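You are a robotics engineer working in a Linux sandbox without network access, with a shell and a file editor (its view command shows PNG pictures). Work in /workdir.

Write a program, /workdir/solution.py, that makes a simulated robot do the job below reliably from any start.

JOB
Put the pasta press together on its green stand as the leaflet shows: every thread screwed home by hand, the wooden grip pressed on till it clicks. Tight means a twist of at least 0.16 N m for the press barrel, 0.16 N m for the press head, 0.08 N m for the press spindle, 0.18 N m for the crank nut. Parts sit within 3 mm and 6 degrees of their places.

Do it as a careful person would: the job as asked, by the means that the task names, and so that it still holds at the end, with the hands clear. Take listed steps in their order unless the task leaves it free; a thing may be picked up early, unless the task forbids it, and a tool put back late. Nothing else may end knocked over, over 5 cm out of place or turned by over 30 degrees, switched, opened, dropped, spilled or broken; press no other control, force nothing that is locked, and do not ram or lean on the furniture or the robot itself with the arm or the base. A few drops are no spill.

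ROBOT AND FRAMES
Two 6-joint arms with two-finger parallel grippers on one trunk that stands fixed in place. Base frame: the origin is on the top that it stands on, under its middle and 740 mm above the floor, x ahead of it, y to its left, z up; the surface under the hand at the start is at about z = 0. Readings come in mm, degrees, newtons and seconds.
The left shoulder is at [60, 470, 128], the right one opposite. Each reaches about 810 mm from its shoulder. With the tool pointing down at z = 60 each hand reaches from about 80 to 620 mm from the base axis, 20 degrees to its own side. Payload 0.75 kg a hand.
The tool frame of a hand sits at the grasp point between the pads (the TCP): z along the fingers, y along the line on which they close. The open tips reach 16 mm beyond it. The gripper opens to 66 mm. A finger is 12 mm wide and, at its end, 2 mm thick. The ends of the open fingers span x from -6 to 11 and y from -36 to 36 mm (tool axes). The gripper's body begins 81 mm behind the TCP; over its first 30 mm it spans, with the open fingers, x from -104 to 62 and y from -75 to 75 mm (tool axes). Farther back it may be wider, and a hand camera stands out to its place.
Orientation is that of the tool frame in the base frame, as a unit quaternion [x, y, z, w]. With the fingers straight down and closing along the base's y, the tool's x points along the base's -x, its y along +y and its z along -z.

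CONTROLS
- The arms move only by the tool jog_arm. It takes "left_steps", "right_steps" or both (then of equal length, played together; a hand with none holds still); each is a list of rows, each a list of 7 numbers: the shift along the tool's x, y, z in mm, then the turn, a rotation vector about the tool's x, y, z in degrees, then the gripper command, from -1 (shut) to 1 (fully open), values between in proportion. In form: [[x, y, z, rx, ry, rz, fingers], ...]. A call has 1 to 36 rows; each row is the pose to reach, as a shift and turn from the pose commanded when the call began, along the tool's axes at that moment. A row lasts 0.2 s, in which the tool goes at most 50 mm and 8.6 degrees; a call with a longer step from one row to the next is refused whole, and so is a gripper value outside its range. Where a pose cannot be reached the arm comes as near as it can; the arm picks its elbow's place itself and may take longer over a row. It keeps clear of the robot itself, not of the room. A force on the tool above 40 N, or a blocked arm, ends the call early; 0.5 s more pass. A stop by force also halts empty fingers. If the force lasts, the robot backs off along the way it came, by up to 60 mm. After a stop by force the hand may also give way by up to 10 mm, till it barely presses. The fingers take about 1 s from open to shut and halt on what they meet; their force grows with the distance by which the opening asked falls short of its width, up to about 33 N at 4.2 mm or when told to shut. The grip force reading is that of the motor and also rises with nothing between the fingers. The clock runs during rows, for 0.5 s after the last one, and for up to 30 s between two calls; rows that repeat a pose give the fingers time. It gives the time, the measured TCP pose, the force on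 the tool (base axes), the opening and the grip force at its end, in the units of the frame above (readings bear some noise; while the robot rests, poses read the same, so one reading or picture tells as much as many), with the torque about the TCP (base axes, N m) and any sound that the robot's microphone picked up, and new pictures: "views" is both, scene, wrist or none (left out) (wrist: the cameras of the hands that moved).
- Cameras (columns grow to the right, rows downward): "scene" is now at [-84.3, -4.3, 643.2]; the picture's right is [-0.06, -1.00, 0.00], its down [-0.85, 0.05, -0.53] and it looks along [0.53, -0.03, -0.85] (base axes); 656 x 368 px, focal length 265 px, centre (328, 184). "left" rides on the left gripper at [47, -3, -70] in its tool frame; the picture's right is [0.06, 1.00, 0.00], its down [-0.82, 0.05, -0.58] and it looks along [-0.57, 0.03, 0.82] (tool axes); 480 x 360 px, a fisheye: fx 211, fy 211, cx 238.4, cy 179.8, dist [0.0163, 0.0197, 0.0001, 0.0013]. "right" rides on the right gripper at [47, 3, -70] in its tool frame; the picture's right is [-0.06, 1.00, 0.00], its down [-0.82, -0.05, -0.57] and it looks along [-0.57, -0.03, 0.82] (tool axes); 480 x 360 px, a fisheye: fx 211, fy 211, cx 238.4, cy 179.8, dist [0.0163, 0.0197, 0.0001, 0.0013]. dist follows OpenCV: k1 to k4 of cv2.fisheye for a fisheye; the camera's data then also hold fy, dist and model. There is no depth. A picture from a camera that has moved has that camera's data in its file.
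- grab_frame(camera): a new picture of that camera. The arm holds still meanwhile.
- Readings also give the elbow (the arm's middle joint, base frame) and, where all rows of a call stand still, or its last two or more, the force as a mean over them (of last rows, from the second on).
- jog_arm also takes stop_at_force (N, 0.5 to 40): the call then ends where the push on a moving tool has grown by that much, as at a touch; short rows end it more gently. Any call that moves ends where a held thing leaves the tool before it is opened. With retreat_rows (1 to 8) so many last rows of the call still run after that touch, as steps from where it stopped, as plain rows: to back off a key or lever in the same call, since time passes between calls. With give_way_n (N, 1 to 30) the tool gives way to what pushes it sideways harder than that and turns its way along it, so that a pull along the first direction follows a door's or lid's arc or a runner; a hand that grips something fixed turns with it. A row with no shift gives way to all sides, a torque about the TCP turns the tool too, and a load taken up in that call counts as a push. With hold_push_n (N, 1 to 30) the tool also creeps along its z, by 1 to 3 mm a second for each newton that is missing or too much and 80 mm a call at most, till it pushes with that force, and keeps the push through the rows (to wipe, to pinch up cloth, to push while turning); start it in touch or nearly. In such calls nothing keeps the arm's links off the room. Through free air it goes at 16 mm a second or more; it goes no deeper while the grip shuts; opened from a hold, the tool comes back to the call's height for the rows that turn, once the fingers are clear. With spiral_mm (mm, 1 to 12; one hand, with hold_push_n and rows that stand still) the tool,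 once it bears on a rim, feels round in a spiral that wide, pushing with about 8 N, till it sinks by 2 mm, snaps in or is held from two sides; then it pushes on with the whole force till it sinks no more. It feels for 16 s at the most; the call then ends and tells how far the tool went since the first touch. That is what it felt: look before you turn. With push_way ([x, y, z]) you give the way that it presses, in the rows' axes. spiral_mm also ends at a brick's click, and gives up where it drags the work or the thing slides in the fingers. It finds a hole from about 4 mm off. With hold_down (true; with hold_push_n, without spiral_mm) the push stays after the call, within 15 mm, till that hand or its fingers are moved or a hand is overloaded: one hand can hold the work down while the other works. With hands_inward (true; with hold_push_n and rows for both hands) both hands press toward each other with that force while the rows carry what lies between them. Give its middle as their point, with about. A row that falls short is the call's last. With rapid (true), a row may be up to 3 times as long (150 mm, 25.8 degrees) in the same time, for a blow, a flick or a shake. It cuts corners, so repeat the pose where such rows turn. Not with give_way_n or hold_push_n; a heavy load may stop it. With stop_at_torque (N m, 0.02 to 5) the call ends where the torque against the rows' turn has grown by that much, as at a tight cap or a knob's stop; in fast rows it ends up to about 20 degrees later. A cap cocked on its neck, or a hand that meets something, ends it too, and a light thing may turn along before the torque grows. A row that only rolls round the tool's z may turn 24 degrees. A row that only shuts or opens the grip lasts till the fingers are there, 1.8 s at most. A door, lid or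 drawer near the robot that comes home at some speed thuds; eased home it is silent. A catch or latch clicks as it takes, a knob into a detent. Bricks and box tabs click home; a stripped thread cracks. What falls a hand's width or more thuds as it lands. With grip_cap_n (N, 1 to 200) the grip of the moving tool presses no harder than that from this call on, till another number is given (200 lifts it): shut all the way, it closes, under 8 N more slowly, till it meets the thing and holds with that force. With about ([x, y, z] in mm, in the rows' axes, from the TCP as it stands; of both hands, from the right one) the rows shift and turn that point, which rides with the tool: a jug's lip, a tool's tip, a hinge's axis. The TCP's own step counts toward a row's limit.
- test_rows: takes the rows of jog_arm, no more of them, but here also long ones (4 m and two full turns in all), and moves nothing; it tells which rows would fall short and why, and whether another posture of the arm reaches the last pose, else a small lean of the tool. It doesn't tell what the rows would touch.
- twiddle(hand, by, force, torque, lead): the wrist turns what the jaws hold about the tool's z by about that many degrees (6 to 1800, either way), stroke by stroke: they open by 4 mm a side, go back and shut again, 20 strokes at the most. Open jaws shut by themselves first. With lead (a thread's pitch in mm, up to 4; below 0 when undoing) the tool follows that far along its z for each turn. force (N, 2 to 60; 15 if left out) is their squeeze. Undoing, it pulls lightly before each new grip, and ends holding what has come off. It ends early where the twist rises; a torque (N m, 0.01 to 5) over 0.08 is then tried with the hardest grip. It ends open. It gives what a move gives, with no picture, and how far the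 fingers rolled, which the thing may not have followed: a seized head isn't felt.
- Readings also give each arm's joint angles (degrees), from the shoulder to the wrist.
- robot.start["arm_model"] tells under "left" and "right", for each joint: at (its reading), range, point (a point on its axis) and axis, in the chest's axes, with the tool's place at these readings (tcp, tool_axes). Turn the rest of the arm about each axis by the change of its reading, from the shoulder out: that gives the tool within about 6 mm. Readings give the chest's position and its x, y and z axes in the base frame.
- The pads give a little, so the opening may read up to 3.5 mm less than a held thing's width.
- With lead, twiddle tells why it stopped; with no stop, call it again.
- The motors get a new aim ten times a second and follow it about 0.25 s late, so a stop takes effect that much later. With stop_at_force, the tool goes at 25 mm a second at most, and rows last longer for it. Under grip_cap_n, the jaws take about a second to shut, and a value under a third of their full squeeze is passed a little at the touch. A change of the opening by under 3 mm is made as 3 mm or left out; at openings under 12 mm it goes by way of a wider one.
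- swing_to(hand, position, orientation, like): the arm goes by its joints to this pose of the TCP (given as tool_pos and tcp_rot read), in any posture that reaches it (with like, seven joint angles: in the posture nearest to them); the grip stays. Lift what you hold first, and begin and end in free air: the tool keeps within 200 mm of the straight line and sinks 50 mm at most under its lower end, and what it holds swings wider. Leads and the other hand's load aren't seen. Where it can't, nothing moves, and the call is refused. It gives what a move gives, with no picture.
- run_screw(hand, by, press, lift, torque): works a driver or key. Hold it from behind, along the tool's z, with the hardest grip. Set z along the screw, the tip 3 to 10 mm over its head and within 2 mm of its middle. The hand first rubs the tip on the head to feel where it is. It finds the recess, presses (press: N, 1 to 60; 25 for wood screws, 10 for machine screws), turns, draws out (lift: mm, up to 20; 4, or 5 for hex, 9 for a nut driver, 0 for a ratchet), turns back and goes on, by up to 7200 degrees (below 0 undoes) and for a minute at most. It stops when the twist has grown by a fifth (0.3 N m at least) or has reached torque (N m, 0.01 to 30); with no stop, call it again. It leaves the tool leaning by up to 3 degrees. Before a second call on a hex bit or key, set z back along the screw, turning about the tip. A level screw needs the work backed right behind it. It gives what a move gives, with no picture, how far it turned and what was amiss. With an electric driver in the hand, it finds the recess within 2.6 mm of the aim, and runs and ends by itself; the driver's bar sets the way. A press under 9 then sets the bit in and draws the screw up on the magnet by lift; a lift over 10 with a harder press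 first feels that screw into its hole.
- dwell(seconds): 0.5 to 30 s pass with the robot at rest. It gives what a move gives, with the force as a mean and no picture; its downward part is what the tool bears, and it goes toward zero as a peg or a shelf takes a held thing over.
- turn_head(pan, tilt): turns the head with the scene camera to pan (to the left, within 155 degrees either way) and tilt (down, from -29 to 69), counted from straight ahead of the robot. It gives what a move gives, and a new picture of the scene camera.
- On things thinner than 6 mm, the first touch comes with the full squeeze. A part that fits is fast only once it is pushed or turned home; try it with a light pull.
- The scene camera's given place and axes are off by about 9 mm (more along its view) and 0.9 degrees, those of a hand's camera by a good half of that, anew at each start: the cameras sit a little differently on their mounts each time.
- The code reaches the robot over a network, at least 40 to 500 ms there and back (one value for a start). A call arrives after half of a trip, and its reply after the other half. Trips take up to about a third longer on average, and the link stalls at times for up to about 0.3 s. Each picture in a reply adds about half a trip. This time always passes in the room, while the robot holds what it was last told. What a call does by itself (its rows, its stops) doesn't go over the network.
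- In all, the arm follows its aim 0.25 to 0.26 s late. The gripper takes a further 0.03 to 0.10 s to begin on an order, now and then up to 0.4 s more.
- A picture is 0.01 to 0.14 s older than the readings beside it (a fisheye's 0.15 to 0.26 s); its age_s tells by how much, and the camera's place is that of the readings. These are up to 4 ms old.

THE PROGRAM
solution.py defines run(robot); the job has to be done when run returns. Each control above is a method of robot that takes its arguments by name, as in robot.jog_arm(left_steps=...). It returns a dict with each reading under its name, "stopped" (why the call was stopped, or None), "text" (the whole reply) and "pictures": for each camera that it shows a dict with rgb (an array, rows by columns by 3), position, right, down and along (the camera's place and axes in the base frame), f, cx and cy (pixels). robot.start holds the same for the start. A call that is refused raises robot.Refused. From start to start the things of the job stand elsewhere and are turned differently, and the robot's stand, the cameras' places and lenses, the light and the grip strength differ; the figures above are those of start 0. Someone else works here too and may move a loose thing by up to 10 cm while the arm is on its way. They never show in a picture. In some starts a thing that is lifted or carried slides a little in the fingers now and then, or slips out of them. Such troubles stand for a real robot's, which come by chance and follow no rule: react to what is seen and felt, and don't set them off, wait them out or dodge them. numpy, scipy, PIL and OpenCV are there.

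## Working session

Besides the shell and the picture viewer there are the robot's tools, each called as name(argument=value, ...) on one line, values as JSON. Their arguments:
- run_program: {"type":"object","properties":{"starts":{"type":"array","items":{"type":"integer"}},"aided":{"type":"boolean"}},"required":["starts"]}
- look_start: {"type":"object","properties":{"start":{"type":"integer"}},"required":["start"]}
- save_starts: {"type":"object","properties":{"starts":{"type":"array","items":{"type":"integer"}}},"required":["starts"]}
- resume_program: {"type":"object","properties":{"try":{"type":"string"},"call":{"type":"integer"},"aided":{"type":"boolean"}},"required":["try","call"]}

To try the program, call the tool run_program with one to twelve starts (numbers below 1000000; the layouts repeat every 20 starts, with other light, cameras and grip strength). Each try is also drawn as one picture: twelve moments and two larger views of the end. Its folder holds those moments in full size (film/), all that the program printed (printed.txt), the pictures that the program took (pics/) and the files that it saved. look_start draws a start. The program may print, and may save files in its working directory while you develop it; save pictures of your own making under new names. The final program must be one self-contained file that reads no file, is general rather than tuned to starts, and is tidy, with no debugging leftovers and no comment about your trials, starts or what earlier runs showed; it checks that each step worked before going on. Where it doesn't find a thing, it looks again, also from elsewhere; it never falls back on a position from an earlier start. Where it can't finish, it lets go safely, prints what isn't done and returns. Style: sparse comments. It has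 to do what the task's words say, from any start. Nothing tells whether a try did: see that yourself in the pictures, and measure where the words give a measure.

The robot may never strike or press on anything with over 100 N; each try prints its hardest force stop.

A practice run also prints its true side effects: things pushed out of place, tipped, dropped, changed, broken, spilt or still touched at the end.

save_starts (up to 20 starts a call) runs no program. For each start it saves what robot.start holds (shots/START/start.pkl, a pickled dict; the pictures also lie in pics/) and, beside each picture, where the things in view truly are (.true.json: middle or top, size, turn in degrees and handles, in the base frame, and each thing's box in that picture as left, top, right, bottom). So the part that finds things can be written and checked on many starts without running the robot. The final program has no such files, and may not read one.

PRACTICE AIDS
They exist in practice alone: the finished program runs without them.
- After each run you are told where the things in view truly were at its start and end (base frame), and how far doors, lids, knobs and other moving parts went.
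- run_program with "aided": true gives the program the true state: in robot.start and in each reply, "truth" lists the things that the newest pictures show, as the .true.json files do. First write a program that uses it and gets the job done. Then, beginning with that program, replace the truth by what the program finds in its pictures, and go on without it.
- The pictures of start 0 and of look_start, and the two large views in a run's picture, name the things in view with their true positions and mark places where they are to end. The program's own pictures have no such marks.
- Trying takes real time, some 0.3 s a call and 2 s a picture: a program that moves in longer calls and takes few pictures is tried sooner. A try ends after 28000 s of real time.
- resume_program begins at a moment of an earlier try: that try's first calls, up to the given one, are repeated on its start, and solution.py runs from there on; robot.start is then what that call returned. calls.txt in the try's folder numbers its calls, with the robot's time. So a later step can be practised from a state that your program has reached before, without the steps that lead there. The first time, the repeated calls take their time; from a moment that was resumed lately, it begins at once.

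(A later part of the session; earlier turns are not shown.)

```bash
cd /workdir/dev; cat m2*.py; cat chaos2.py res.py look.py
```

```text
from m1_geometry import *


# ---------------------------------------------------------------- shapes, for seeing and for keeping clear

def stretch(a, b, out, step):
    n = max(1, int(np.linalg.norm(b - a) / step))
    return a + (b - a) * ((np.arange(n) + 0.5) / n)[:, None], np.tile(unit(b - a), (n, 1)), np.tile(out, (n, 1))


def circle(x, y, r, z, step):
    a = np.linspace(0, 2 * np.pi, max(10, int(2 * np.pi * r / step)), endpoint=False)
    out = np.stack([np.cos(a), np.sin(a), 0 * a], 1)
    return out * r + [x, y, z], np.stack([-out[:, 1], out[:, 0], 0 * a], 1), out


class Hull:
    def __init__(self, corners):
        corners = np.array(corners, float)
        hull = ConvexHull(corners)
        N = hull.equations[:, :3]
        self.planes, self.faces = np.unique(hull.equations.round(6), axis=0), corners[hull.simplices]
        self.edges = [(*corners[np.delete(hull.simplices[i], k)], N[i], N[j])
                      for i, near in enumerate(hull.neighbors) for k, j in enumerate(near)
                      if j > i and N[i] @ N[j] < 0.999]

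    def enter(self, eye, rays):
        rate, gap = rays @ self.planes[:, :3].T, -(self.planes[:, :3] @ eye + self.planes[:, 3])
        t = gap / np.where(np.abs(rate) < 1e-9, 1e-9, rate)
        first, last = np.where(rate < 0, t, 0).max(1), np.where(rate >= 0, t, np.inf).min(1)
        return np.where((first <= last) & (last > 0), first, np.inf)

    def outline(self, eye, step):
        for a, b, m, n in self.edges:
            if (m @ (eye - a) > 0) != (n @ (eye - a) > 0):
                yield stretch(a, b, m + n, step)

    def distance(self, X):
        return (X @ self.planes[:, :3].T + self.planes[:, 3]).max(1)

    def points(self, step):
        found = []
        for face in self.faces:
            a, b, c = np.roll(face, -1 - np.argmax(np.linalg.norm(face - np.roll(face, 1, 0), axis=1)), 0)
            n, m = (int(np.linalg.norm(v - a) / step) + 1 for v in (b, c))
            found += [a + (b - a) * i / n + (c - a) * j / m
                      for i in range(n + 1) for j in range(m + 1) if i * m + j * n <= n * m]
        return np.array(found)


class Cone:
    def __init__(self, r0, z0, r1, z1, x=0):
        self.r0, self.z0, self.r1, self.z1, self.x = r0, z0, r1, z1, x
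        self.slope = (r1 - r0) / (z1 - z0)

    def radius(self, z):
        return self.r0 + self.slope * (z - self.z0)

    def enter(self, eye, rays):
        dz = np.where(np.abs(rays[:, 2]) < 1e-9, 1e-9, rays[:, 2])
        first, last = np.sort([(self.z0 - eye[2]) / dz, (self.z1 - eye[2]) / dz], axis=0)
        first = np.maximum(first, 0)
        x, y, r = eye[0] - self.x, eye[1], self.radius(eye[2])
        A = rays[:, 0] ** 2 + rays[:, 1] ** 2 - (self.slope * dz) ** 2 + 1e-12
        B = x * rays[:, 0] + y * rays[:, 1] - r * self.slope * dz
        C = x * x + y * y - r * r
        root = B * B - A * C
        side = np.where(root >= 0, (-B - np.sqrt(np.abs(root))) / A, np.inf)
        t = np.where(A * first ** 2 + 2 * B * first + C <= 0, first, side)
        return np.where((t >= first) & (t <= last), t, np.inf)

    def outline(self, eye, step):
        for r, z, cap in ((self.r0, self.z0, -1), (self.r1, self.z1, 1)):
            X, along, out = circle(self.x, 0, r, z, step)
            side = unit(out - self.slope * UP)
            keep = (((eye - X) * side).sum(1) > 0) != (cap * (eye[2] - z) > 0)
            yield X[keep], along[keep], side[keep] + cap * UP
        x, y = eye[0] - self.x, eye[1]
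        ratio = self.radius(eye[2]) / max(np.hypot(x, y), 1e-9)
        if abs(ratio) < 1:
            for a in np.arctan2(y, x) + np.arccos(ratio) * np.array([-1, 1]):
                out = np.array([np.cos(a), np.sin(a), 0])
                yield stretch(out * self.r0 + [self.x, 0, self.z0], out * self.r1 + [self.x, 0, self.z1],
                              out - self.slope * UP, step)

    def distance(self, X):
        side = np.hypot(X[:, 0] - self.x, X[:, 1]) - self.radius(np.clip(X[:, 2], self.z0, self.z1))
        end = np.maximum(self.z0 - X[:, 2], X[:, 2] - self.z1)
        return np.where((side > 0) & (end > 0), np.hypot(side, end), np.maximum(side, end))

    def points(self, step):
        heights = np.linspace(self.z0, self.z1, int((self.z1 - self.z0) / step) + 2)
        return np.vstack([circle(self.x, 0, self.radius(z), z, step)[0] for z in heights])


def turned(*profile):
    return [Cone(*a, *b) for a, b in zip(profile, profile[1:]) if b[1] > a[1]]


def box(x0, x1, y0, y1, z0, z1):
    return Hull([(x, y, z) for x in (x0, x1) for y in (y0, y1) for z in (z0, z1)])


class Shape:
    """Convex pieces, with rings and lines drawn on them. Blind pieces hide things but show no edges.
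    The hands stay off a shape by its margin."""

    def __init__(self, pieces, rings=(), lines=(), blind=(), step=18, middle=None, margin=0):
        self.pieces, self.rings, self.lines, self.margin = list(pieces), rings, lines, margin
        self.solids = self.pieces + list(blind)
        self.cloud = np.unique(np.vstack([piece.points(step) for piece in self.solids]).round(1), axis=0)
        self.middle = np.array(middle, float) if middle else (self.cloud.min(0) + self.cloud.max(0)) / 2
        self.size = np.linalg.norm(self.cloud - self.middle, axis=1).max() + 1 + margin

    def enter(self, eye, rays):
        return np.min([piece.enter(eye, rays) for piece in self.solids], axis=0)

    def distance(self, X):
        return np.min([piece.distance(X) for piece in self.solids], axis=0)

    def outline(self, eye, step):
        """Visible edge points, their directions, their outward normals, and which lie on the silhouette."""
        rims = [s for piece in self.pieces for s in piece.outline(eye, step)]
        marks = [circle(*ring, step) for ring in self.rings]
        marks += [stretch(np.array(a, float), np.array(b, float), np.ones(3), step) for a, b in self.lines]
        X, along, out = (np.concatenate(a) for a in zip(*rims, *marks))
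        drawn = np.arange(len(X)) >= sum(len(s[0]) for s in rims)
        normal = unit(np.cross(X - eye, along))
        normal *= np.where((normal * out).sum(1) < 0, -1, 1)[:, None]
        far = np.linalg.norm(X - eye, axis=1)
        behind = self.enter(eye, unit(X + np.where(drawn[:, None], 0, 0.4) * normal - eye))
        keep = behind > far + np.where(drawn, -1, 8)
        return X[keep], along[keep], normal[keep], np.isinf(behind[keep])


def fingertips(gap):
    """The fingers' edges near their tips, as the hand's own camera sees them."""
    trace = np.array([(13.8, 13.4, -10), (8.8, 1.2, 15.9), (8.8, 0, 15.9), (-1.25, 0, 15.9), (-10.3, 2.5, -10)])
    sides = [(trace + [0, gap / 2, 0]) * [1, side, 1] for side in (-1, 1)]
    return Shape([], lines=[(t[i], t[i + 1]) for t in sides for i in (0, 2, 3)], blind=[box(-1, 1, -1, 1, -1, 1)])


@lru_cache(None)
def fingers(gap):
    tip, middle = (16.3, (-1.7, 9.2), (-0.3, 1.7)), (-10, (-11, 14.3), (2, 13.9))
    root, rail = (-45, (-28, 22), (4, 28)), (-76, (-34, 24), (4, 30))
    return Shape([Hull([(x, side * (gap / 2 + y), z) for z, xs, ys in sections for x in xs for y in ys])
                  for side in (-1, 1) for sections in ((tip, middle), (middle, root), (root, rail))], step=14)


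GRIPPER = Shape([box(-34, 34, -77, 77, -105, -75), box(-37, 28, -36, 36, -215, -105),
                 box(-117, -34, -32, 32, -130, -95), box(34, 64, -12, 12, -92, -66)], step=24)


def corners(half, z):
    return [(half, half, z), (-half, half, z), (-half, -half, z), (half, -half, z)]


def loop(points):
    return list(zip(points, points[1:] + points[:1]))


CRANK_THROW = 76.3
SQUARE = Shape([], blind=[box(-5.25, 5.25, -5.25, 5.25, 59, 70), Cone(3.9, 70, 3.9, 84.3)],
               lines=loop(corners(5.25, 59)) + loop(corners(5.25, 70)) + list(zip(corners(5.25, 59), corners(5.25, 70))))
SHAPES = {
    'die': Shape(turned((19.9, 0), (20.65, 0.7), (20.65, 15.3), (19.9, 16))),
    'barrel': Shape(turned((29.7, 0), (29.7, 12.5), (22.6, 29.2), (22.6, 55.7), (23.2, 55.7), (23.2, 85),
                           (23.3, 85), (23.3, 104.7))),
    'piston': Shape(turned((17.7, 0), (18.7, 1), (18.7, 61), (17.7, 62))),
    'head': Shape(turned((28, 0), (28.7, 0.7), (28.7, 18.7), (25.5, 21.1), (13.1, 21.1), (13.1, 33.8)),
                  rings=[(0, 0, 7.9, 33.8)]),
    'spindle': Shape(turned((5.6, 0), (6.6, 1.5), (6.6, 40.4), (12.5, 40.4), (12.5, 57.8), (11.6, 58.7))
                     + turned((3.8, 70.3), (3.8, 83.8), (3.2, 84.6)), blind=turned((7.2, 58.7), (7.2, 70.3))),
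    'crank': Shape([Cone(14.9, 0, 14.9, 12), Cone(3.8, 9, 3.8, 34, x=CRANK_THROW),
                    Hull([(x, y * side, z) for x, y in ((0, 8.9), (85.5, 8.9), (88, 6.4)) for side in (-1, 1) for z in (0, 9)])],
                   lines=loop(corners(6.1, 12)), middle=(34, 0, 6)),
    'nut': Shape(turned((11.7, 0), (12.7, 1), (12.7, 13), (11.7, 14)), rings=[(0, 0, 3.6, 14)]),
    'grip': Shape(turned((8.3, 0), (9.6, 15), (12.2, 34.4), (11.8, 45.5), (8.2, 52))),
    'holder': Shape(turned((30.6, 0), (31.6, 1), (31.6, 31), (30.6, 32)), rings=[(0, 0, 7.4, 32)]),
    'stand': Shape([box(-59.05, 59.05, -86.9, 86.9, 0, 10.2), Cone(25.4, 82.4, 25.4, 94), Cone(40, 68.2, 40, 82.4),
                    box(-18.6, 18.6, 53.5, 68.8, 10.2, 81), box(-18.6, 18.6, -68.8, -53.5, 10.2, 81)],
                   rings=[(x, y, 7, 12.4) for x in (-46.15, 46.15) for y in (-74.15, 74.15)],
                   blind=[box(-15, 15, -60, 60, 68.2, 82.4)]),
    'leaflet': Shape([Hull([(x + dx, y, z) for x, z in ((0, 0), (135, 265)) for dx in (0, 3) for y in (-210, 210)])]),
    'mast': Shape([Cone(45, 0, 45, 42), Hull([(x + dx, y, z) for x, z in ((0, 0), (-70, 640))
                                              for dx in (-20, 20) for y in (-20, 20)])], margin=11),
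    'column': Shape(turned((31, 0), (31, 200), (16, 200), (16, 260))),
    'forearm': Shape(turned((38, 0), (38, FOREARM)), step=60),
    'foot': Shape(turned((100, 0), (100, 15), (60, 15), (60, 60), (75, 90), (75, 210)), margin=10),
}
SHAPES['bridge'] = Shape(SHAPES['stand'].solids[1:])


@lru_cache(None)
def at_rest(name, pitch, roll=0):
    """A thing's pose when it is turned by these degrees and touches the table, its middle over the origin."""
    shape, R = SHAPES[name], ry(pitch * DEG) @ rx(roll * DEG)
    lowest = min((piece.points(4) @ R[2]).min() for piece in shape.solids)
    return frame((*-(R @ shape.middle)[:2], -lowest), R)
"""dev only: whole job, with own releases just over the seats"""
import sys; sys.path.insert(0, '/workdir/dev')
import m7_assembly as M, tracer as T
import numpy as np
def go(robot,chance=0.55):
    L=T.install(M,robot); rng=np.random.default_rng(int(abs(robot.start['left_tool_pos'][0])*1000+abs(robot.start['right_tool_pos'][1])*10)); lower=M.Arm.lower; done=set()
    def new(a,P,point,**k):
        name=a.held
        if name not in done:
            done.add(name)
            if rng.random()<(0.9 if name in('die','crank') else chance):
                off=rng.normal(0,rng.choice([0.5,3,7]),3)*[1,1,0]; a.line(M.shifted(a.target,off),5); a.held=None; a.grip(min(66,a.width+14)); a.held=name
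                L.say('DROP',name,off); print(f'<{name} {np.linalg.norm(off):.0f}>',end=' '); a.line(M.backed(a.target,25),8) if 0 else None
                a.held=None; a.line(M.backed(a.target,30),8); a.held=name
                return a.play([],0,hold=1)
        return lower(a,P,point,**k)
    M.Arm.lower=new
    M.run(L)
import sys; sys.path.insert(0, '/workdir/dev')
import m7_assembly as M, tracer as T
def go(robot,run,tag,names,tries=3):
    L=T.install(M,robot); c=T.restore(L,run,tag)
    try:
        for n in names: c.persist(c.mount,n,tries)
        print('ok')
    except (M.Trouble,M.DeadEnd) as e: print('stopped',e)
    c.withdraw()
"""views of a traced run: cell,V=replay('035_start9'); V[call number]"""
import sys; sys.path.insert(0,'/workdir/dev')
from m7_assembly import *
from devtools import draw, sheet, NAME, true_pose
from logger import load
import pickle, glob
np.set_printoptions(precision=1, suppress=True, linewidth=170)
def replay(run,want=None,state='survey'):
    d='/workdir/runs/'+run; c=pickle.load(open(sorted(glob.glob(f'{d}/state_{state}*.pkl'))[0],'rb'))[0]; c.room.heard=''; V={}; truth={}
    for name,kw,r,t in load(d):
        if 't' in r:
            for a in c.arms: a.note(r)
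        for x in r.get('truth') or []: truth[NAME[x['name']]]=x
        for h,p in (r.get('pictures') or {}).items():
            if h in SIDE and (want is None or kw['n'] in want): v=V[kw['n']]=View(c.arms[h=='right'],p); v.truth=dict(truth); v.tag=t
    return c,V
def crop(v,X,bodies=(),w=70,s=2.5,text='',h=None):
    h=h or w; u=v.project(X).clip([w,h],[480-w,360-h]); return draw(v,bodies,s,(u[0]-w,u[1]-h,u[0]+w,u[1]+h),text,flip=True)
def out(ims,n=4): sheet(ims,n,'/workdir/v/a.png')
```

```bash
cd /workdir/dev; cat m4*.py; cat tracer.py
```

```text
from m3_vision import *


# ---------------------------------------------------------------- motion

class Trouble(Exception):
    """A step did not go as planned."""


class DeadEnd(Exception):
    """The job cannot be finished."""


class Room:
    """Where things are believed to be."""

    def __init__(self):
        self.poses, self.last_seen, self.heard = {}, {}, ''
        self.low, self.high = np.array([-700.0, -565, 0]), np.array([680.0, 565, 2000])
        self.fixtures = [(SHAPES['mast'], frame())] + [(SHAPES['foot'], frame(shoulder(h) * [1, 1, 0])) for h in SIDE]

    def bodies(self, skip=()):
        return self.fixtures + [(SHAPES[name], T) for name, T in self.poses.items() if name not in skip]

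    def cover(self, skip=()):
        """The bodies that hide whatever lies on a floor."""
        return self.bodies(['stand', 'holder', *skip]) + [(SHAPES['bridge'], self.poses['stand'])]

    def floor(self, X):
        """The height of the table, the stand's plate or the holder under these points."""
        plate = (np.abs(carry(inv(self.poses['stand']), X)[..., :2]) < [59, 87]).all(-1)
        holder = 'holder' in self.poses and np.linalg.norm((X - self.poses['holder'][:3, 3])[..., :2], axis=-1) < 31
        return 10.2 * plate + 32.0 * holder

    def forget(self, name):
        self.last_seen[name] = carry(self.poses.pop(name), SHAPES[name].middle)

    def clearance(self, X, skip=(), table=True, most=40, extra=(), margins=True):
        low, high = X.min(0), X.max(0)
        least = min(*(low - self.low), *(self.high - high), most) if table else most
        for shape, T in [*self.bodies(skip), *extra]:
            middle = carry(T, shape.middle)
            if np.linalg.norm(middle - np.clip(middle, low, high)) < shape.size + least:
                near = X[((X - middle) ** 2).sum(1) < (shape.size + max(least, 0)) ** 2]
                if len(near):
                    least = min(least, shape.distance(carry(inv(T), near)).min() - margins * shape.margin)
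        return least


OPEN = 66.0
SAG = np.array([0, 0.95, 0.48, 0, 0, 0]) * DEG
FRICTION = np.array([0.15, 0.6, 0.4, 0.18, 0.18, 0.18]) * DEG
NIMBLE = np.array([0.4, 0, 0, 1, 1, 0])
TWISTY = np.array([0.1, 0.1, 0.1, 0.6, 0.6, 1])
STILL = np.eye(4)


def slide(A, B, step, turn=6.0):
    """Poses along the straight way from A to B, without A."""
    twist = between(A, B)
    n = int(max(np.linalg.norm(twist[:3]) / step, np.linalg.norm(twist[3:]) / DEG / turn)) + 1
    return [nudged(A, twist * i / n) for i in range(1, n + 1)]


def camera_pose(picture):
    axes = Rotation.from_matrix(np.transpose([picture['right'], picture['down'], picture['along']]))
    return frame(picture['position'], axes.as_matrix())


class Arm:
    """One arm. Poses are true ones; joint errors, sag and friction are made up for in the commands."""

    def __init__(self, robot, room, hand):
        self.robot, self.room, self.hand, self.other = robot, room, hand, None
        self.nominal, self.links = Linkage(hand), Linkage(hand)
        self.errors, self.trim, self.way = np.zeros(15), np.zeros(6), np.zeros(6)
        self.opening, self.view, self.parked, self.failed = OPEN, None, False, []
        self.held, self.grasp, self.width = None, None, 0.0
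        self.note(robot.start)
        self.mount = inv(self.read_pose) @ camera_pose(robot.start['pictures'][hand])
        self.aim = self.read_joints
        self.command = self.nominal.forward(self.aim - 0.7 * self.lag(self.aim))

    def correct(self, errors):
        self.aim = self.aim + errors[:6] - self.errors[:6]
        self.errors, self.links = errors, Linkage(self.hand, errors[12:])

    def note(self, reply):
        h = self.hand
        self.read_pose = frame(reply[h + '_tool_pos'], Rotation.from_quat(reply[h + '_tcp_rot']).as_matrix())
        self.read_joints, self.gap = self.nominal.inverse(self.read_pose), reply[h + '_finger_gap']
        self.force = np.array(reply.get(h + '_mean force', reply[h + '_contact_force']))
        self.torque, self.stopped = np.array(reply[h + '_wrist_torque']), reply.get('stopped')
        self.text = reply.get('text', '')
        self.room.heard += f" {reply.get('heard') or ''}"

    @property
    def joints(self):
        return self.read_joints + self.errors[:6]

    @property
    def tool(self):
        return self.links.forward(self.joints)

    @property
    def target(self):
        return self.links.forward(self.aim)

    @property
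    def load(self):
        """The pose of the held part."""
        return self.tool @ inv(self.grasp)

    @property
    def foot(self):
        """The held part's origin in the tool's frame."""
        return inv(self.grasp)[:3, 3]

    def bodies(self, load=True):
        tool, at, _ = self.links.chain(self.joints)
        x, y, z = unit(at[4] - at[2])
        forearm = frame(at[2], pointing(np.arctan2(y, x), np.arccos(-z)))
        own = [(GRIPPER, tool), (fingers(round(self.gap)), tool), (SHAPES['forearm'], forearm)]
        return own + [(SHAPES[self.held], self.load)] if self.held and load else own

    def lag(self, q):
        """How far the joints come to rest from their command, by weight and by friction."""
        reach = np.linalg.norm((self.links.forward(q)[:3, 3] - shoulder(self.hand))[:2])
        return (SAG - FRICTION * self.way) * [1, reach / 450, 1, 1, 1, 1]

    def commanded(self, q):
        self.way = np.clip(self.way + (q - self.aim) / (0.1 * DEG), -1, 1)
        self.aim = q
        return self.nominal.forward(q - self.errors[:6] - self.lag(q) + self.trim)

    def play(self, path, opening=None, hold=0, look=False, **options):
        """Runs a path of joint vectors, one a row."""
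        self.opening = self.opening if opening is None else opening
        steps, last = [], self.command
        for q in list(path) + [path[-1] if len(path) else self.aim] * max(hold, 2 * look):
            steps += [(T, q, self.way) for T in slide(last, self.commanded(q), 49, 8.5)]
            last = steps[-1][0]
        for first in range(0, len(steps), 36):
            batch, start = steps[first:first + 36], self.command
            rows = [between(STILL, inv(start) @ T) / [1, 1, 1, DEG, DEG, DEG] for T, _, _ in batch]
            rows = [[*row.round(3).tolist(), float(2 * self.opening / OPEN - 1)] for row in rows]
            if look and first + 36 >= len(steps):
                options['views'] = 'wrist'
            reply = self.robot.jog_arm(**{self.hand + '_steps': rows}, **options)
            self.note(reply)
            self.command = batch[-1][0]
            if self.stopped:
                self.resume(start, batch)
                break
            if 'out of reach' in self.text:
                short = np.abs(self.joints - batch[-1][1]).max() > 4 * DEG
                self.anchor()
                if short:
                    raise Trouble(f'the {self.hand} arm falls short')
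        if self.held and self.gap < 5:
            name, self.held = self.held, None
            self.room.last_seen[name] = self.tool[:3, 3]
            raise Trouble(f'the {name} slipped out of the fingers')
        if self.held and self.gap < self.width - 8:
            self.grasp, self.width = inv(shifted(self.load, -18 * UP)) @ self.tool, self.gap
            raise Trouble(f'the {self.held} has slid far in the fingers')
        if look:
            self.look(reply.get('pictures'))

    def look(self, pictures=None):
        """An idle arm creeps, so its pose is taken anew from the picture."""
        picture = (pictures or self.robot.grab_frame(camera=self.hand)['pictures'])[self.hand]
        self.read_joints = self.nominal.inverse(camera_pose(picture) @ inv(self.mount))
        self.view = View(self, picture)

    def resume(self, start, batch):
        """After a stop the command stands where the tool got to along the rows."""
        ways = [(T, q, way) for before, (after, q, way) in zip([start] + [step[0] for step in batch], batch)
                for T in slide(before, after, 0.5, 0.5)]
        self.command, _, self.way = min(ways, key=lambda step: np.linalg.norm(
            between(step[0], self.read_pose) * [1, 1, 1, 300, 300, 300]))
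        if 'now the measured one' in self.text:
            self.command = self.read_pose
        self.aim = self.joints

    def anchor(self):
        """Reckons the command anew from the readings."""
        self.aim, self.trim = self.joints, np.zeros(6)
        self.command = self.commanded(self.aim)

    def follow(self, poses, **options):
        self.play([self.links.inverse(T) for T in poses], **options)

    def line(self, T, step=12.0, **options):
        self.follow(slide(self.target, T, step), **options)

    def grip(self, opening, **options):
        self.play([], opening, hold=max(1, options.pop('hold', 0)), **options)

    def cloud(self, opening=None):
        parts = [GRIPPER.cloud, fingers(round(self.opening if opening is None else opening)).cloud]
        if self.held:
            parts.append(carry(inv(self.grasp), SHAPES[self.held].cloud))
        return np.vstack(parts)

    def clearance(self, path, cloud, extra=()):
        """The least distance of hand and arm from the room's things along a path of joint vectors."""
        chains = [self.links.chain(q) for q in path]
        hand = np.vstack([carry(T, cloud) for T, _, _ in chains])
        forearm = np.vstack([np.linspace(at[2], at[4], 8) for _, at, _ in chains])
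        heel = np.array([self.links.heel(q) for q in path])
        return min(self.room.clearance(hand, extra=extra), self.room.clearance(forearm, most=78, extra=extra) - 38,
                   self.room.clearance(heel, most=65) - 25)

    def sweep(self, a, b, step=32.0):
        """Joint vectors from a to b, eased in and out, without a."""
        poses = [self.links.forward(q) for q in np.linspace(a, b, 7)]
        twists = np.array([between(A, B) for A, B in zip(poses, poses[1:])])
        rate = np.maximum(np.linalg.norm(twists[:, :3], axis=1) / step, np.linalg.norm(twists[:, 3:], axis=1) / DEG / 7.6)
        n = int(6 * rate.max()) + 1
        pace = np.cumsum([0.5] + [1] * (n - 1) + [0.5, 0.15])
        return [a + (b - a) * t for t in pace / pace[-1]]

    def route(self, T, opening=None):
        """A path of joint vectors to T, round whatever is in the way, or None."""
        start, goal, other = self.aim, self.links.inverse(T), self.other.bodies()
        cloud = self.cloud(max(self.opening, opening or 0))
        ends = [(self.links.forward(q)[:3, 3], self.clearance([q], cloud, other)) for q in (start, goal)]

        def free(a, b, margin):
            for q in self.sweep(a, b, 12 + margin / 2):
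                at = self.links.forward(q)[:3, 3]
                need = min(margin, *(room - 1 + margin / 80 * np.linalg.norm(at - end) for end, room in ends))
                if self.clearance([q], cloud, other) < need:
                    return False
            return True

        def aside(q, by, back=0, twist=0):
            pose = backed(shifted(self.links.forward(q), by), back)
            return np.clip(self.links.inverse(pose) + twist, JOINT_LOW, JOINT_HIGH)

        def joined(stops):
            return [q for a, b in zip(stops, stops[1:]) for q in self.sweep(a, b)]

        def exposure(stops):
            """Least for a short way just above the things on the table, from where a load would not fall far."""
            return sum(140 + abs(self.links.forward(q)[2, 3] - 110) for q in joined([start, *stops, goal]))

        rng, detours = np.random.default_rng(0), [[], [np.r_[goal[0], start[1:]]], [np.r_[start[0], goal[1:]]]]
        for by in (50, 100, 170):
            detours += [[aside((start + goal) / 2, by * UP)], [aside(goal, 0, by)], [aside(start, 0, by)],
                        [aside(start, by * UP), aside(goal, by * UP)]]
        if self.held and not free(start, goal, 20):
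            for shares in [(0.5,), (0.3, 0.7)] * 100:
                by = rng.normal((0, 0, 30), (80, 80, 40))
                detours.append([aside(start + (goal - start) * t, rng.normal(by, 20)) for t in shares])
            detours.sort(key=exposure)
        for stops in detours:
            if all(free(a, b, 20) for a, b in zip([start] + stops, stops + [goal])):
                return joined([start, *stops, goal])

        # Grow random branches from both ends until two of them can be joined.
        trees = [[start]], [[goal]]
        for turn in range(500):
            mine, theirs, margin = trees[turn % 2], trees[1 - turn % 2], 16 if turn < 150 else 9
            branch = mine[rng.integers(len(mine)) // rng.integers(1, 3)]
            q = aside(branch[-1], rng.normal((0, 0, 30), 40), rng.uniform(0, 50), rng.normal(0, 0.3, 6) * TWISTY)
            if free(branch[-1], q, margin):
                mine.append(branch + [q])
                near = min(theirs, key=lambda way: np.linalg.norm(way[-1] - q) + 0.2 * len(way))
                if free(q, near[-1], margin):
                    return joined((branch + [q] + near[::-1])[::-1 if turn % 2 else 1])
        return None

    def travel(self, T, **options):
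        path = self.route(T, options.get('opening'))
        if path is None:
            raise Trouble(f'the {self.hand} arm has no free way')
        self.trim, self.parked = np.zeros(6), False
        self.play(path, **options)
        if not self.stopped:
            self.anchor()
        if self.stopped or np.linalg.norm(between(self.tool, T)[:3]) > 25:
            raise Trouble(f'the {self.hand} arm was stopped on its way')

    def draw_back(self):
        """Moves up or back if that gives the hand more room."""
        def room(T):
            path = [self.links.inverse(pose) for pose in slide(self.tool, T, 15)]
            grazes = self.clearance(path, GRIPPER.cloud) < min(6, self.clearance([self.joints], GRIPPER.cloud) - 1)
            return -np.inf if grazes or leeway(path[-1]) < -5 * DEG else min(35, self.clearance(path[-1:], self.cloud()))

        best = max([self.tool, shifted(self.tool, 45 * UP), backed(self.tool, 35), shifted(self.tool, 20 * UP)], key=room)
        self.line(best, 6)

    def steer(self, point, by):
        """The change of base and wrist joints that shifts a point of the tool sideways."""
        tool, at, axes = self.links.chain(self.aim)
        J = np.cross(axes, carry(tool, point) - at).T[:2] * NIMBLE
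        return J.T @ np.linalg.solve(J @ J.T + 100 * np.eye(2), by[:2]) * NIMBLE

    def settle(self, T, point, across=1.0, height=2.0):
        """Corrects the command until a point of the tool is where it would be at T.
        Shoulder and elbow move in jerks, so the last bit is left to the other joints."""
        goal = self.links.inverse(T)
        for turn in range(7):
            miss = carry(T, point) - carry(self.tool, point)
            aside, tilt = np.linalg.norm(miss[:2]), np.linalg.norm(between(self.tool, T)[3:])
            rough = turn < 4 and (aside > 4 or abs(miss[2]) > height or tilt > 2 * DEG)
            if self.stopped or self.force[2] > 15 and miss[2] < -5:
                raise Trouble(f'the {self.hand} hand has come down on something')
            if not rough and aside < across or self.force[2] > 15:
                break
            self.amend(0.8 * (goal - self.joints) if rough else 0.85 * self.steer(point, miss))
            self.trim, self.aim = self.trim + self.aim - goal, goal
            self.play([], hold=1)
        self.trim, self.aim = self.trim + self.aim - goal, goal

    def amend(self, change):
        self.way, self.trim = np.clip(self.way + change / (0.1 * DEG), -1, 1), self.trim + change

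    def lower(self, T, point, step=1.8):
        """Sinks in short steps until a point of the tool is as low as it would be at T, steering it into line."""
        for _ in range(12):
            miss = carry(T, point) - carry(self.tool, point)
            if miss[2] > -step / 2:
                break
            self.amend(0.7 * self.steer(point, miss))
            self.follow([shifted(self.target, -step * UP)])
"""dev only: wraps the program's methods, writes trace.txt, saves states"""
import sys; sys.path.insert(0,'/workdir/dev')
import pickle, glob, time, traceback, re
import numpy as np
from logger import Log
from devtools import NAME
np.set_printoptions(precision=1, suppress=True, linewidth=200)
LONG={v:k for k,v in NAME.items()}
def install(M,robot,first=0,save=True):
    L=Log(robot,first); f=open('trace.txt','w'); A=M.Assembly; DEG=M.DEG
    def say(*a): print(L.n,f"{L.last.get('t',0):.0f}s",*a,file=f,flush=True)
    L.say=say
    def tr(name):
        t=L.truth.get(LONG[name]); return f"true {t['centre']} y{t['yaw']:.0f} t{t['tilt']}" if t else ''
    def wrap(cls,meth,after=None,before=None):
        old=getattr(cls,meth)
        def new(self,*a,**k):
            if before: before(self,*a,**k)
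            try: r=old(self,*a,**k)
            except M.Trouble as e:
                if not getattr(e,'said',0): say('TROUBLE in',meth,':',e); print(f'[{L.n} {meth}: {e}]',end=' '); e.said=1
                raise
            if after: after(self,r,*a,**k)
            return r
        setattr(cls,meth,new)
    def dump(c,tag):
        if not save: return
        V=c.views; c.views=[]; W=[a.view for a in c.arms]; c.robot=None
        for a in c.arms: a.robot=None; a.view=None
        pickle.dump((c,L.truth,L.n),open(f'state_{tag}.pkl','wb')); c.views=V; c.robot=L
        for a,w in zip(c.arms,W): a.robot=L; a.view=w
    def tag(t): L.tag=t
    def rel(c,name,T): return T[:3,3]-c.axis(name)
    lean=lambda T: round(np.degrees(np.arccos(np.clip(-T[2,2],-1,1))))
    tilt=lambda T: round(np.degrees(np.arccos(np.clip(T[2,2],-1,1))),1)
    wrap(A,'survey',lambda c,r:(say('survey',{k:(v[:2,3]).round().tolist() for k,v in c.room.poses.items()},'missing',[n for n in M.LOOSE if n not in c.room.poses]),dump(c,'survey')))
    wrap(A,'mount',lambda c,r,n:say('DONE',n,tr(n)),lambda c,n:(dump(c,f'{n}_{L.n}'),say('MOUNT',n),tag(n)))
    wrap(A,'search',lambda c,r,n:(say('found',n,c.room.poses[n][:3,3],tr(n)),print(f'[{L.n} found {n} t{tilt(c.room.poses[n]):.0f}]',end=' ')))
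    wrap(A,'pick',lambda c,r,a,n,g:say('picked',n,a.hand,'lean',g.lean,'steep',lean(c.room.last_pose@g.pose),'open',g.opening,'gap',a.gap,'force',L.last[a.hand+'_grip_force'],'pad',M.carry(a.grasp,M.PAD),'lean now',lean(a.grasp)),lambda c,a,n,g:(setattr(c.room,'last_pose',c.room.poses[n]),say('pick',n,a.hand,c.room.poses[n][:3,3],'tilt',tilt(c.room.poses[n]),'q',a.links.inverse(c.room.poses[n]@g.pose)/DEG)))
    wrap(A,'examine',lambda c,r,n,p:say('  examine',n,p,r and (M.carry(c.room.poses[n],M.SHAPES[n].middle),tilt(c.room.poses[n])),tr(n)))
    wrap(A,'nudge',lambda c,r,n:(say('nudged',n,c.room.last_seen[n]),print(f'[{L.n} nudged {n}]',end=' ')))
    wrap(A,'refit'); wrap(A,'free_place'); wrap(A,'strokes',lambda c,r,n:say('strokes',n,r[0].hand,np.array(r[1:])/DEG))
    wrap(A,'put_down',lambda c,r,a,o=None:say('put down',M.carry(a.tool,M.PAD)))
    wrap(A,'confirm',lambda c,r,n,p,V,s=1:len(V)==1 and say('  confirm',n,r[0] and round(r[0],2),r[1] is not None and M.between(p,r[1])[:3]))
    def inhand(c,r,a):
        say('  in hand',a.held,f'{r.score:.2f} n{r.count} s{r.surprise:.1f}','pad',M.carry(a.grasp,M.PAD),'lean',lean(a.grasp),'foot',rel(c,a.held,r.pose) if a.held!='grip' or 'crank' in c.built else '','tilt',tilt(r.pose),'F',a.force,tr(a.held))
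    wrap(A,'in_hand',inhand)
    wrap(A,'sight_seat',lambda c,r,v,n,o:say('  seat',r))
    def measured(c,r,a,w,n):
        if w:
            f,h=c.dev; say('  side',f'{f.score:.2f} n{f.count} s{f.surprise:.1f}','foot',a.load[:3,3]-r,'tilt',tilt(a.load),'pad',M.carry(a.grasp,M.PAD),'lean',lean(a.grasp))
            import devtools,cv2
            u=lambda v,X:v.project(X).clip([70,80],[410,280])
            ims=[devtools.draw(x.view,[x],3,(*(u(x.view,X)-[70,80]),*(u(x.view,X)+[70,80])),f'{L.n} {n}',flip=True) for x in (h,f) for X in [M.carry(x.pose,x.shape.middle*[0,0,.7])]]
            cv2.imwrite(f'm_{L.n:03d}.png',np.hstack([np.array(i)[:478,:418] for i in ims])[...,::-1])
    wrap(A,'measure',measured)
    wrap(M.Arm,'lower',lambda a,r,T,p:say('  lowered',L.n-a.n0,M.carry(T,p)-M.carry(a.tool,p)),lambda a,*x:setattr(a,'n0',L.n))
    wrap(A,'sunk',lambda c,r,a,w,n:(say(' sunk',r,'head',round(M.heading(a.tool)/DEG),'aim z',(a.target@M.inv(a.grasp))[2,3].round(1)),r or save and print(f'[{n} hung]',end=' ')))
    wrap(A,'insert',lambda c,r,a,n:say('inserted',n,rel(c,n,a.load),'q',a.joints/DEG))
    wrap(A,'sight_part',lambda c,r,v,n,h:say('  sight',n,f'{r.score:.2f} n{r.count}',rel(c,n,r.pose),'tilt',tilt(r.pose),tr(n)))
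    wrap(A,'sight_crank',lambda c,r:say('crank slack',round(c.slack/DEG,1),round(M.yaw_of(c.room.poses['crank'])/DEG,1),tr('crank'))); wrap(A,'inspect'); wrap(A,'inspect_piston'); wrap(A,'screw',None,lambda c,n:dump(c,f'{n}_screw_{L.n}'))
    wrap(A,'find_square',lambda c,r:say('square',round(c.square/DEG,1),tr('spindle')))
    wrap(A,'press',lambda c,r,*a:say('pressed'),lambda c,n,*a:dump(c,f'{n}_press_{L.n}')); wrap(A,'press_crank'); wrap(A,'press_grip')
    wrap(M.Arm,'travel')
    def settled(a,r,T,p,across=1.0,height=2.0):
        m=M.carry(T,p)-M.carry(a.tool,p); n=L.n-a.n0
        if n>3 or np.linalg.norm(m[:2])>across or abs(m[2])>height: say('  settle',n,m,across,height)
    wrap(M.Arm,'settle',settled,lambda a,*x,**k:setattr(a,'n0',L.n))
    def played(a,r,path,opening=None,hold=0,look=False,**o):
        s=[l for l in a.text.split('\n') if not l.startswith(('t:','left_','right_','chest','head pan','left joints','right joints')) and l.strip() and not l.startswith(('stops so far','hardest press'))]
        if 'stop_at_torque' in o: say('  stroke',round(M.heading(a.tool)/DEG),'pad',M.carry(a.tool,M.PAD),'Tz',a.torque[2],'F',a.force,'gap',a.gap,' '.join(s)[:60])
        elif s: say('  text',' '.join(s)[:200])
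        if hold==2: say('  push tip',M.carry(a.tool,M.TIP),'F',a.force)
    wrap(M.Arm,'play',played)
    return L
def restore(L,run,tag):
    c,truth,n=pickle.load(open(sorted(glob.glob(f'/workdir/runs/{run}/state_{tag}*.pkl'))[0],'rb'))
    L.truth={**truth,**L.truth}; L.n=n; c.robot=L
    for a in c.arms:
        a.robot=L
        if not hasattr(a,'width'): a.width=a.gap
        if not hasattr(a,'failed'): a.failed=[]
        if not hasattr(a,'parked'): a.parked=c.busy is not a
    c.arms[0].other,c.arms[1].other=c.arms[::-1]
    if not hasattr(c.room,'last_seen'): c.room.last_seen={}
    s=c.room.poses['stand'][:3,3]; c.room.low=s+(-1000,-695,0); c.room.high=s+(380,695,2000)
    if not hasattr(c,'misled'): c.misled=[]
    if not hasattr(c,'yaw'): c.yaw=0.
    if not hasattr(c,'slack'): c.slack=0.
    c.room.fixtures=type(c.room)().fixtures
    if not hasattr(c.room,'heard'): c.room.heard=''
    return c
```

```bash
cd /workdir/dev; mkdir -p old/f && cp m*.py old/f/; cat ed.py; grep -n "" ../runs/056_start165/trace.txt | sed -n 1,40p; ls ../runs/056_start165 | head -30
```

```text
def sub(f,a,b,n=1):
    f='/workdir/dev/'+f; s=open(f).read(); assert s.count(a)>=1,(f,a); open(f,'w').write(s.replace(a,b) if n==0 else s.replace(a,b,n))
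def cut(f,a,b,new):
    f='/workdir/dev/'+f; s=open(f).read(); i=s.index(a); j=s.index(b,i) if b else len(s); open(f,'w').write(s[:i]+new+s[j:])
1:23 78s survey {'leaflet': [526.0, -12.0], 'stand': [304.0, -25.0], 'barrel': [484.0, 78.0], 'crank': [126.0, -5.0], 'piston': [301.0, 185.0], 'holder': [372.0, -176.0], 'head': [281.0, 279.0], 'grip': [325.0, -267.0], 'die': [198.0, 165.0], 'nut': [304.0, -166.0], 'spindle': [37.0, -102.0]} missing []
2:23 78s MOUNT die
3:23 78s pick die right [197.6 164.9   0.3] tilt 0.0 q [77.9 50.  53.3 -1.6 51.8  3.6]
4:25 102s   confirm die 0.97 [-1.   0.4 -0.3]
5:26 104s   confirm die 1.0 [-0.2 -0.5  0.7]
6:29 111s   in hand die 0.97 n184 s1.0 pad [-0.5 -0.9 15.3] lean 25 foot [-113.1  169.8   48. ] tilt 1.1 F [ 2.3  9.8 -2.5] true [186.0, 149.0, 55.0] y167 t1
7:29 111s picked die right lean 25 steep 25 open 58.6 gap 41.1 force 33.6 pad [-0.5 -0.9 15.3] lean now 25
8:32 126s   in hand die 0.91 n188 s0.7 pad [-0.2 -0.5 15. ] lean 25 foot [ -0.   -1.7 115.6] tilt 0.7 F [ 3.5  5.9 -1.7] true [300.0, -22.0, 124.0] y153 t0
9:32 126s   seat [-0.4  0.   0.4]
10:33 126s   seat [-0.6  1.9 -1.5]
11:33 126s   side 0.94 n56 s0.4 foot [  0.4  -1.6 115.6] tilt 0.4 pad [-0.1 -0.3 15.1] lean 24
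12:35 127s   in hand die 0.90 n186 s0.6 pad [-0.2 -0.5 15. ] lean 26 foot [ -1.2  -0.4 110.7] tilt 0.9 F [-1.1  0.6  0.4] true [300.0, -20.0, 118.0] y153 t1
13:35 127s   seat [-0.4 -0.2  0.3]
14:36 127s   seat [-0.5  1.8 -1.6]
15:36 127s   side 0.95 n61 s0.6 foot [ -0.5   0.4 110.2] tilt 0.2 pad [-0.3 -1.  15.4] lean 25
16:38 130s DROP die [ 2.4  7.  -0. ]
17:40 133s TROUBLE in play : the die slipped out of the fingers
18:45 142s MOUNT die
19:47 152s   sight die 0.81 n71 [-0.2 -0.1 92.1] tilt 0.2 true [300.0, -19.0, 103.0] y168 t80
20:48 155s   sight die 0.45 n92 [ 0.  -0.8 95.2] tilt 0.2 true [300.0, -19.0, 103.0] y168 t80
21:48 155s TROUBLE in inspect : the die is not on the press
22:51 169s   examine die [304.  -25.1  92. ] False true [300.0, -19.0, 103.0] y168 t80
23:148 568s   examine die [244.   77.6   0. ] False true [300.0, -19.0, 103.0] y168 t80
24:167 651s   examine die [ 463.2 -155.5    0. ] False true [300.0, -19.0, 103.0] y168 t80
25:175 687s   examine die [189.1 186.1   0. ] False true [300.0, -19.0, 103.0] y168 t80
calls.txt
film
film.png
log.pkl
m_033.png
m_036.png
pics
printed.txt
solution.py
state_die_23.pkl
state_die_45.pkl
state_survey.pkl
trace.txt
```

```bash
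cd /workdir/dev; for s in 164 167 168; do echo == $s; grep -E "TROUBLE|DROP|found|picked|put down|nudged|MOUNT|examine" ../runs/056_start$s/trace.txt | cut -c1-220 | tail -32; done
```

```text
== 164
155 399s TROUBLE in play : the head slipped out of the fingers
158 406s MOUNT head
162 416s   examine head [147.7  47.1   0. ] (array([147.7,  46.5,  15.7]), np.float64(0.7)) true [149.0, 46.0, 17.0] y179 t0
162 416s found head [147.7  46.7  -1.2] true [149.0, 46.0, 17.0] y179 t0
169 432s picked head left lean 15 steep 15 open 66.0 gap 55.8 force 30.3 pad [ 0.2 -0.8 10.6] lean now 15
239 598s MOUNT spindle
250 620s picked spindle left lean 55 steep 35 open 42.2 gap 24.1 force 31.0 pad [ 1.2  0.  51. ] lean now 55
342 846s MOUNT crank
353 878s picked crank right lean 0 steep 0 open 35.5 gap 17.3 force 31.1 pad [23.9  0.   6.9] lean now 1
361 891s put down [238.6   1.   65.8]
370 914s picked crank left lean 20 steep 20 open 35.5 gap 17.3 force 31.2 pad [24.5 -0.   9.7] lean now 19
380 938s DROP crank [ 2.7 -0.4 -0. ]
382 941s TROUBLE in play : the crank slipped out of the fingers
387 951s MOUNT crank
391 968s TROUBLE in inspect : the crank is not on the press
394 979s   examine crank [299.6 131.  237.3] False true [462.0, 107.0, 13.0] y102 t90
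403 1014s   examine crank [474.7  99.    0. ] (array([472.3, 107.9,  10.9]), np.float64(89.8)) true [462.0, 107.0, 13.0] y102 t90
403 1014s found crank [485.6  76.1  13. ] true [462.0, 107.0, 13.0] y102 t90
408 1031s nudged crank [481.3  56.7  10.9]
413 1043s   examine crank [476.6  67.7   0. ] (array([478.3,  59.8,   9.9]), np.float64(88.7)) true [468.0, 60.0, 13.0] y96 t90
413 1043s found crank [488.3  26.8  12.3] true [468.0, 60.0, 13.0] y96 t90
425 1071s nudged crank [469.2 111.    9.9]
431 1089s   examine crank [471.   86.5   0. ] (array([471. ,  83. ,   9.9]), np.float64(90.2)) true [460.0, 84.0, 13.0] y92 t90
431 1089s found crank [478.6  49.3  12.1] true [460.0, 84.0, 13.0] y92 t90
443 1118s nudged crank [461.9  31.7   9.9]
449 1143s   examine crank [468.4  56.7   0. ] (array([471.4,  49.9,  15.6]), np.float64(166.4)) true [470.0, 53.0, 8.0] y117 t166
449 1143s found crank [486.9  19.1  13.6] true [470.0, 53.0, 8.0] y117 t166
457 1165s picked crank left lean 140 steep 27 open 35.5 gap 17.3 force 30.7 pad [47.1 -0.1 10.5] lean now 138
457 1165s TROUBLE in free_place : there is no free place for the crank
458 1167s TROUBLE in free_place : there is no free place for the crank
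459 1168s TROUBLE in free_place : there is no free place for the crank
460 1170s TROUBLE in free_place : there is no free place for the crank
== 167
224 528s MOUNT head
233 548s picked head left lean 25 steep 25 open 66.0 gap 57.7 force 32.8 pad [ 0.3  0.5 10.9] lean now 26
315 726s MOUNT spindle
323 745s picked spindle right lean 100 steep 18 open 42.2 gap 23.8 force 32.7 pad [-1.3 -0.  48.5] lean now 100
330 770s put down [217.3  -3.4  66.8]
343 788s picked spindle right lean 55 steep 35 open 42.2 gap 24.1 force 33.1 pad [ 1.5  0.3 47.9] lean now 56
352 806s DROP spindle [-4.2 13.6  0. ]
354 808s TROUBLE in play : the spindle slipped out of the fingers
359 817s MOUNT spindle
362 828s TROUBLE in inspect : the spindle is not on the press
365 837s   examine spindle [353.4 -22.  207.3] False true [315.0, 341.0, 13.0] y4 t90
376 883s   examine spindle [308.5  -7.6  10.2] False true [315.0, 341.0, 13.0] y4 t90
388 929s   examine spindle [318.9 329.3   0. ] (array([319.4, 337. ,  12.5]), np.float64(90.0)) true [315.0, 341.0, 13.0] y4 t90
388 929s found spindle [315.  379.1  12.5] true [315.0, 341.0, 13.0] y4 t90
399 945s picked spindle left lean 55 steep 35 open 42.2 gap 24.0 force 32.8 pad [ 3.6 -0.3 52.4] lean now 55
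493 1175s MOUNT crank
503 1201s picked crank right lean 0 steep 0 open 35.5 gap 17.4 force 32.6 pad [25.6 -0.2  9.7] lean now 1
510 1217s put down [206.6  -0.2  67.9]
520 1236s picked crank right lean 30 steep 30 open 35.5 gap 17.4 force 33.3 pad [26.1  0.3  9.6] lean now 29
530 1261s DROP crank [ 1.9 -6.7  0. ]
532 1264s TROUBLE in play : the crank slipped out of the fingers
537 1273s MOUNT crank
540 1287s TROUBLE in inspect : the crank is not on the press
543 1294s   examine crank [353.4 -22.  237.3] False true [453.0, 227.0, 8.0] y-3 t166
554 1331s   examine crank [451.5 226.5   0. ] False true [453.0, 227.0, 8.0] y-3 t166
561 1360s   examine crank [421.9 222.4   0. ] (array([451.9, 225.8,  16.4]), np.float64(167.3)) true [453.0, 227.0, 8.0] y-3 t166
561 1360s found crank [417.5 227.8  14.8] true [453.0, 227.0, 8.0] y-3 t166
571 1380s picked crank left lean 150 steep 17 open 35.5 gap 17.3 force 33.2 pad [22.2 -0.1 10.6] lean now 150
571 1380s TROUBLE in free_place : there is no free place for the crank
572 1382s TROUBLE in free_place : there is no free place for the crank
573 1383s TROUBLE in free_place : there is no free place for the crank
574 1385s TROUBLE in free_place : there is no free place for the crank
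== 168
294 796s put down [148.4 -69.5  70.6]
295 800s TROUBLE in refit : the head is not where it was
298 807s MOUNT head
303 828s   examine head [91.6  6.2  0. ] (array([94.8,  3.4, 20.6]), np.float64(132.7)) true [91.0, 4.0, 21.0] y90 t135
303 828s found head [83.7  8.8 32.1] true [91.0, 4.0, 21.0] y90 t135
310 848s picked head left lean 120 steep 13 open 66.0 gap 56.6 force 32.7 pad [ 5.   0.4 14.2] lean now 123
316 863s put down [186.5  65.5  72.9]
317 869s TROUBLE in refit : the head is not where it was
320 878s MOUNT head
325 898s   examine head [136.8 -11.3   0. ] (array([141.1,  -6.8,  21.3]), np.float64(132.0)) true [137.0, -6.0, 21.0] y8 t135
325 898s found head [130.9 -14.1  32.6] true [137.0, -6.0, 21.0] y8 t135
332 917s picked head right lean 130 steep 2 open 66.0 gap 56.4 force 32.5 pad [ 3.2 -0.1 16. ] lean now 134
338 930s put down [152.7  48.4  68.5]
340 941s TROUBLE in refit : the head is not where it was
343 948s MOUNT head
347 965s   examine head [169.8 131.2   0. ] (array([172.6, 128.4,  19.9]), np.float64(134.9)) true [169.0, 129.0, 21.0] y19 t135
347 965s found head [163.6 136.3  31.9] true [169.0, 129.0, 21.0] y19 t135
353 984s picked head left lean 130 steep 5 open 66.0 gap 56.4 force 33.0 pad [ 2.1 -0.3 13.7] lean now 133
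358 997s put down [189.4 115.   70.5]
359 1004s TROUBLE in refit : the head is not where it was
362 1012s MOUNT head
366 1025s   examine head [127.9  35.5   0. ] (array([130.8,  39.3,  20.3]), np.float64(133.7)) true [127.0, 40.0, 21.0] y-68 t135
366 1025s found head [119.8  34.   32. ] true [127.0, 40.0, 21.0] y-68 t135
377 1054s picked head right lean 130 steep 4 open 66.0 gap 56.4 force 32.9 pad [ 5.9 -0.7 15.7] lean now 132
383 1067s put down [153.2  48.5  66.5]
385 1078s TROUBLE in refit : the head is not where it was
388 1085s MOUNT head
392 1102s   examine head [184.7 132.7   0. ] (array([186. , 129.3,  20.1]), np.float64(134.7)) true [182.0, 131.0, 21.0] y-66 t135
392 1102s found head [181.1 140.3  32. ] true [182.0, 131.0, 21.0] y-66 t135
401 1123s picked head left lean 130 steep 5 open 66.0 gap 57.6 force 32.9 pad [ 4.  -0.2 15.7] lean now 133
407 1138s put down [190.8 111.3  65.3]
408 1144s TROUBLE in refit : the head is not where it was
```

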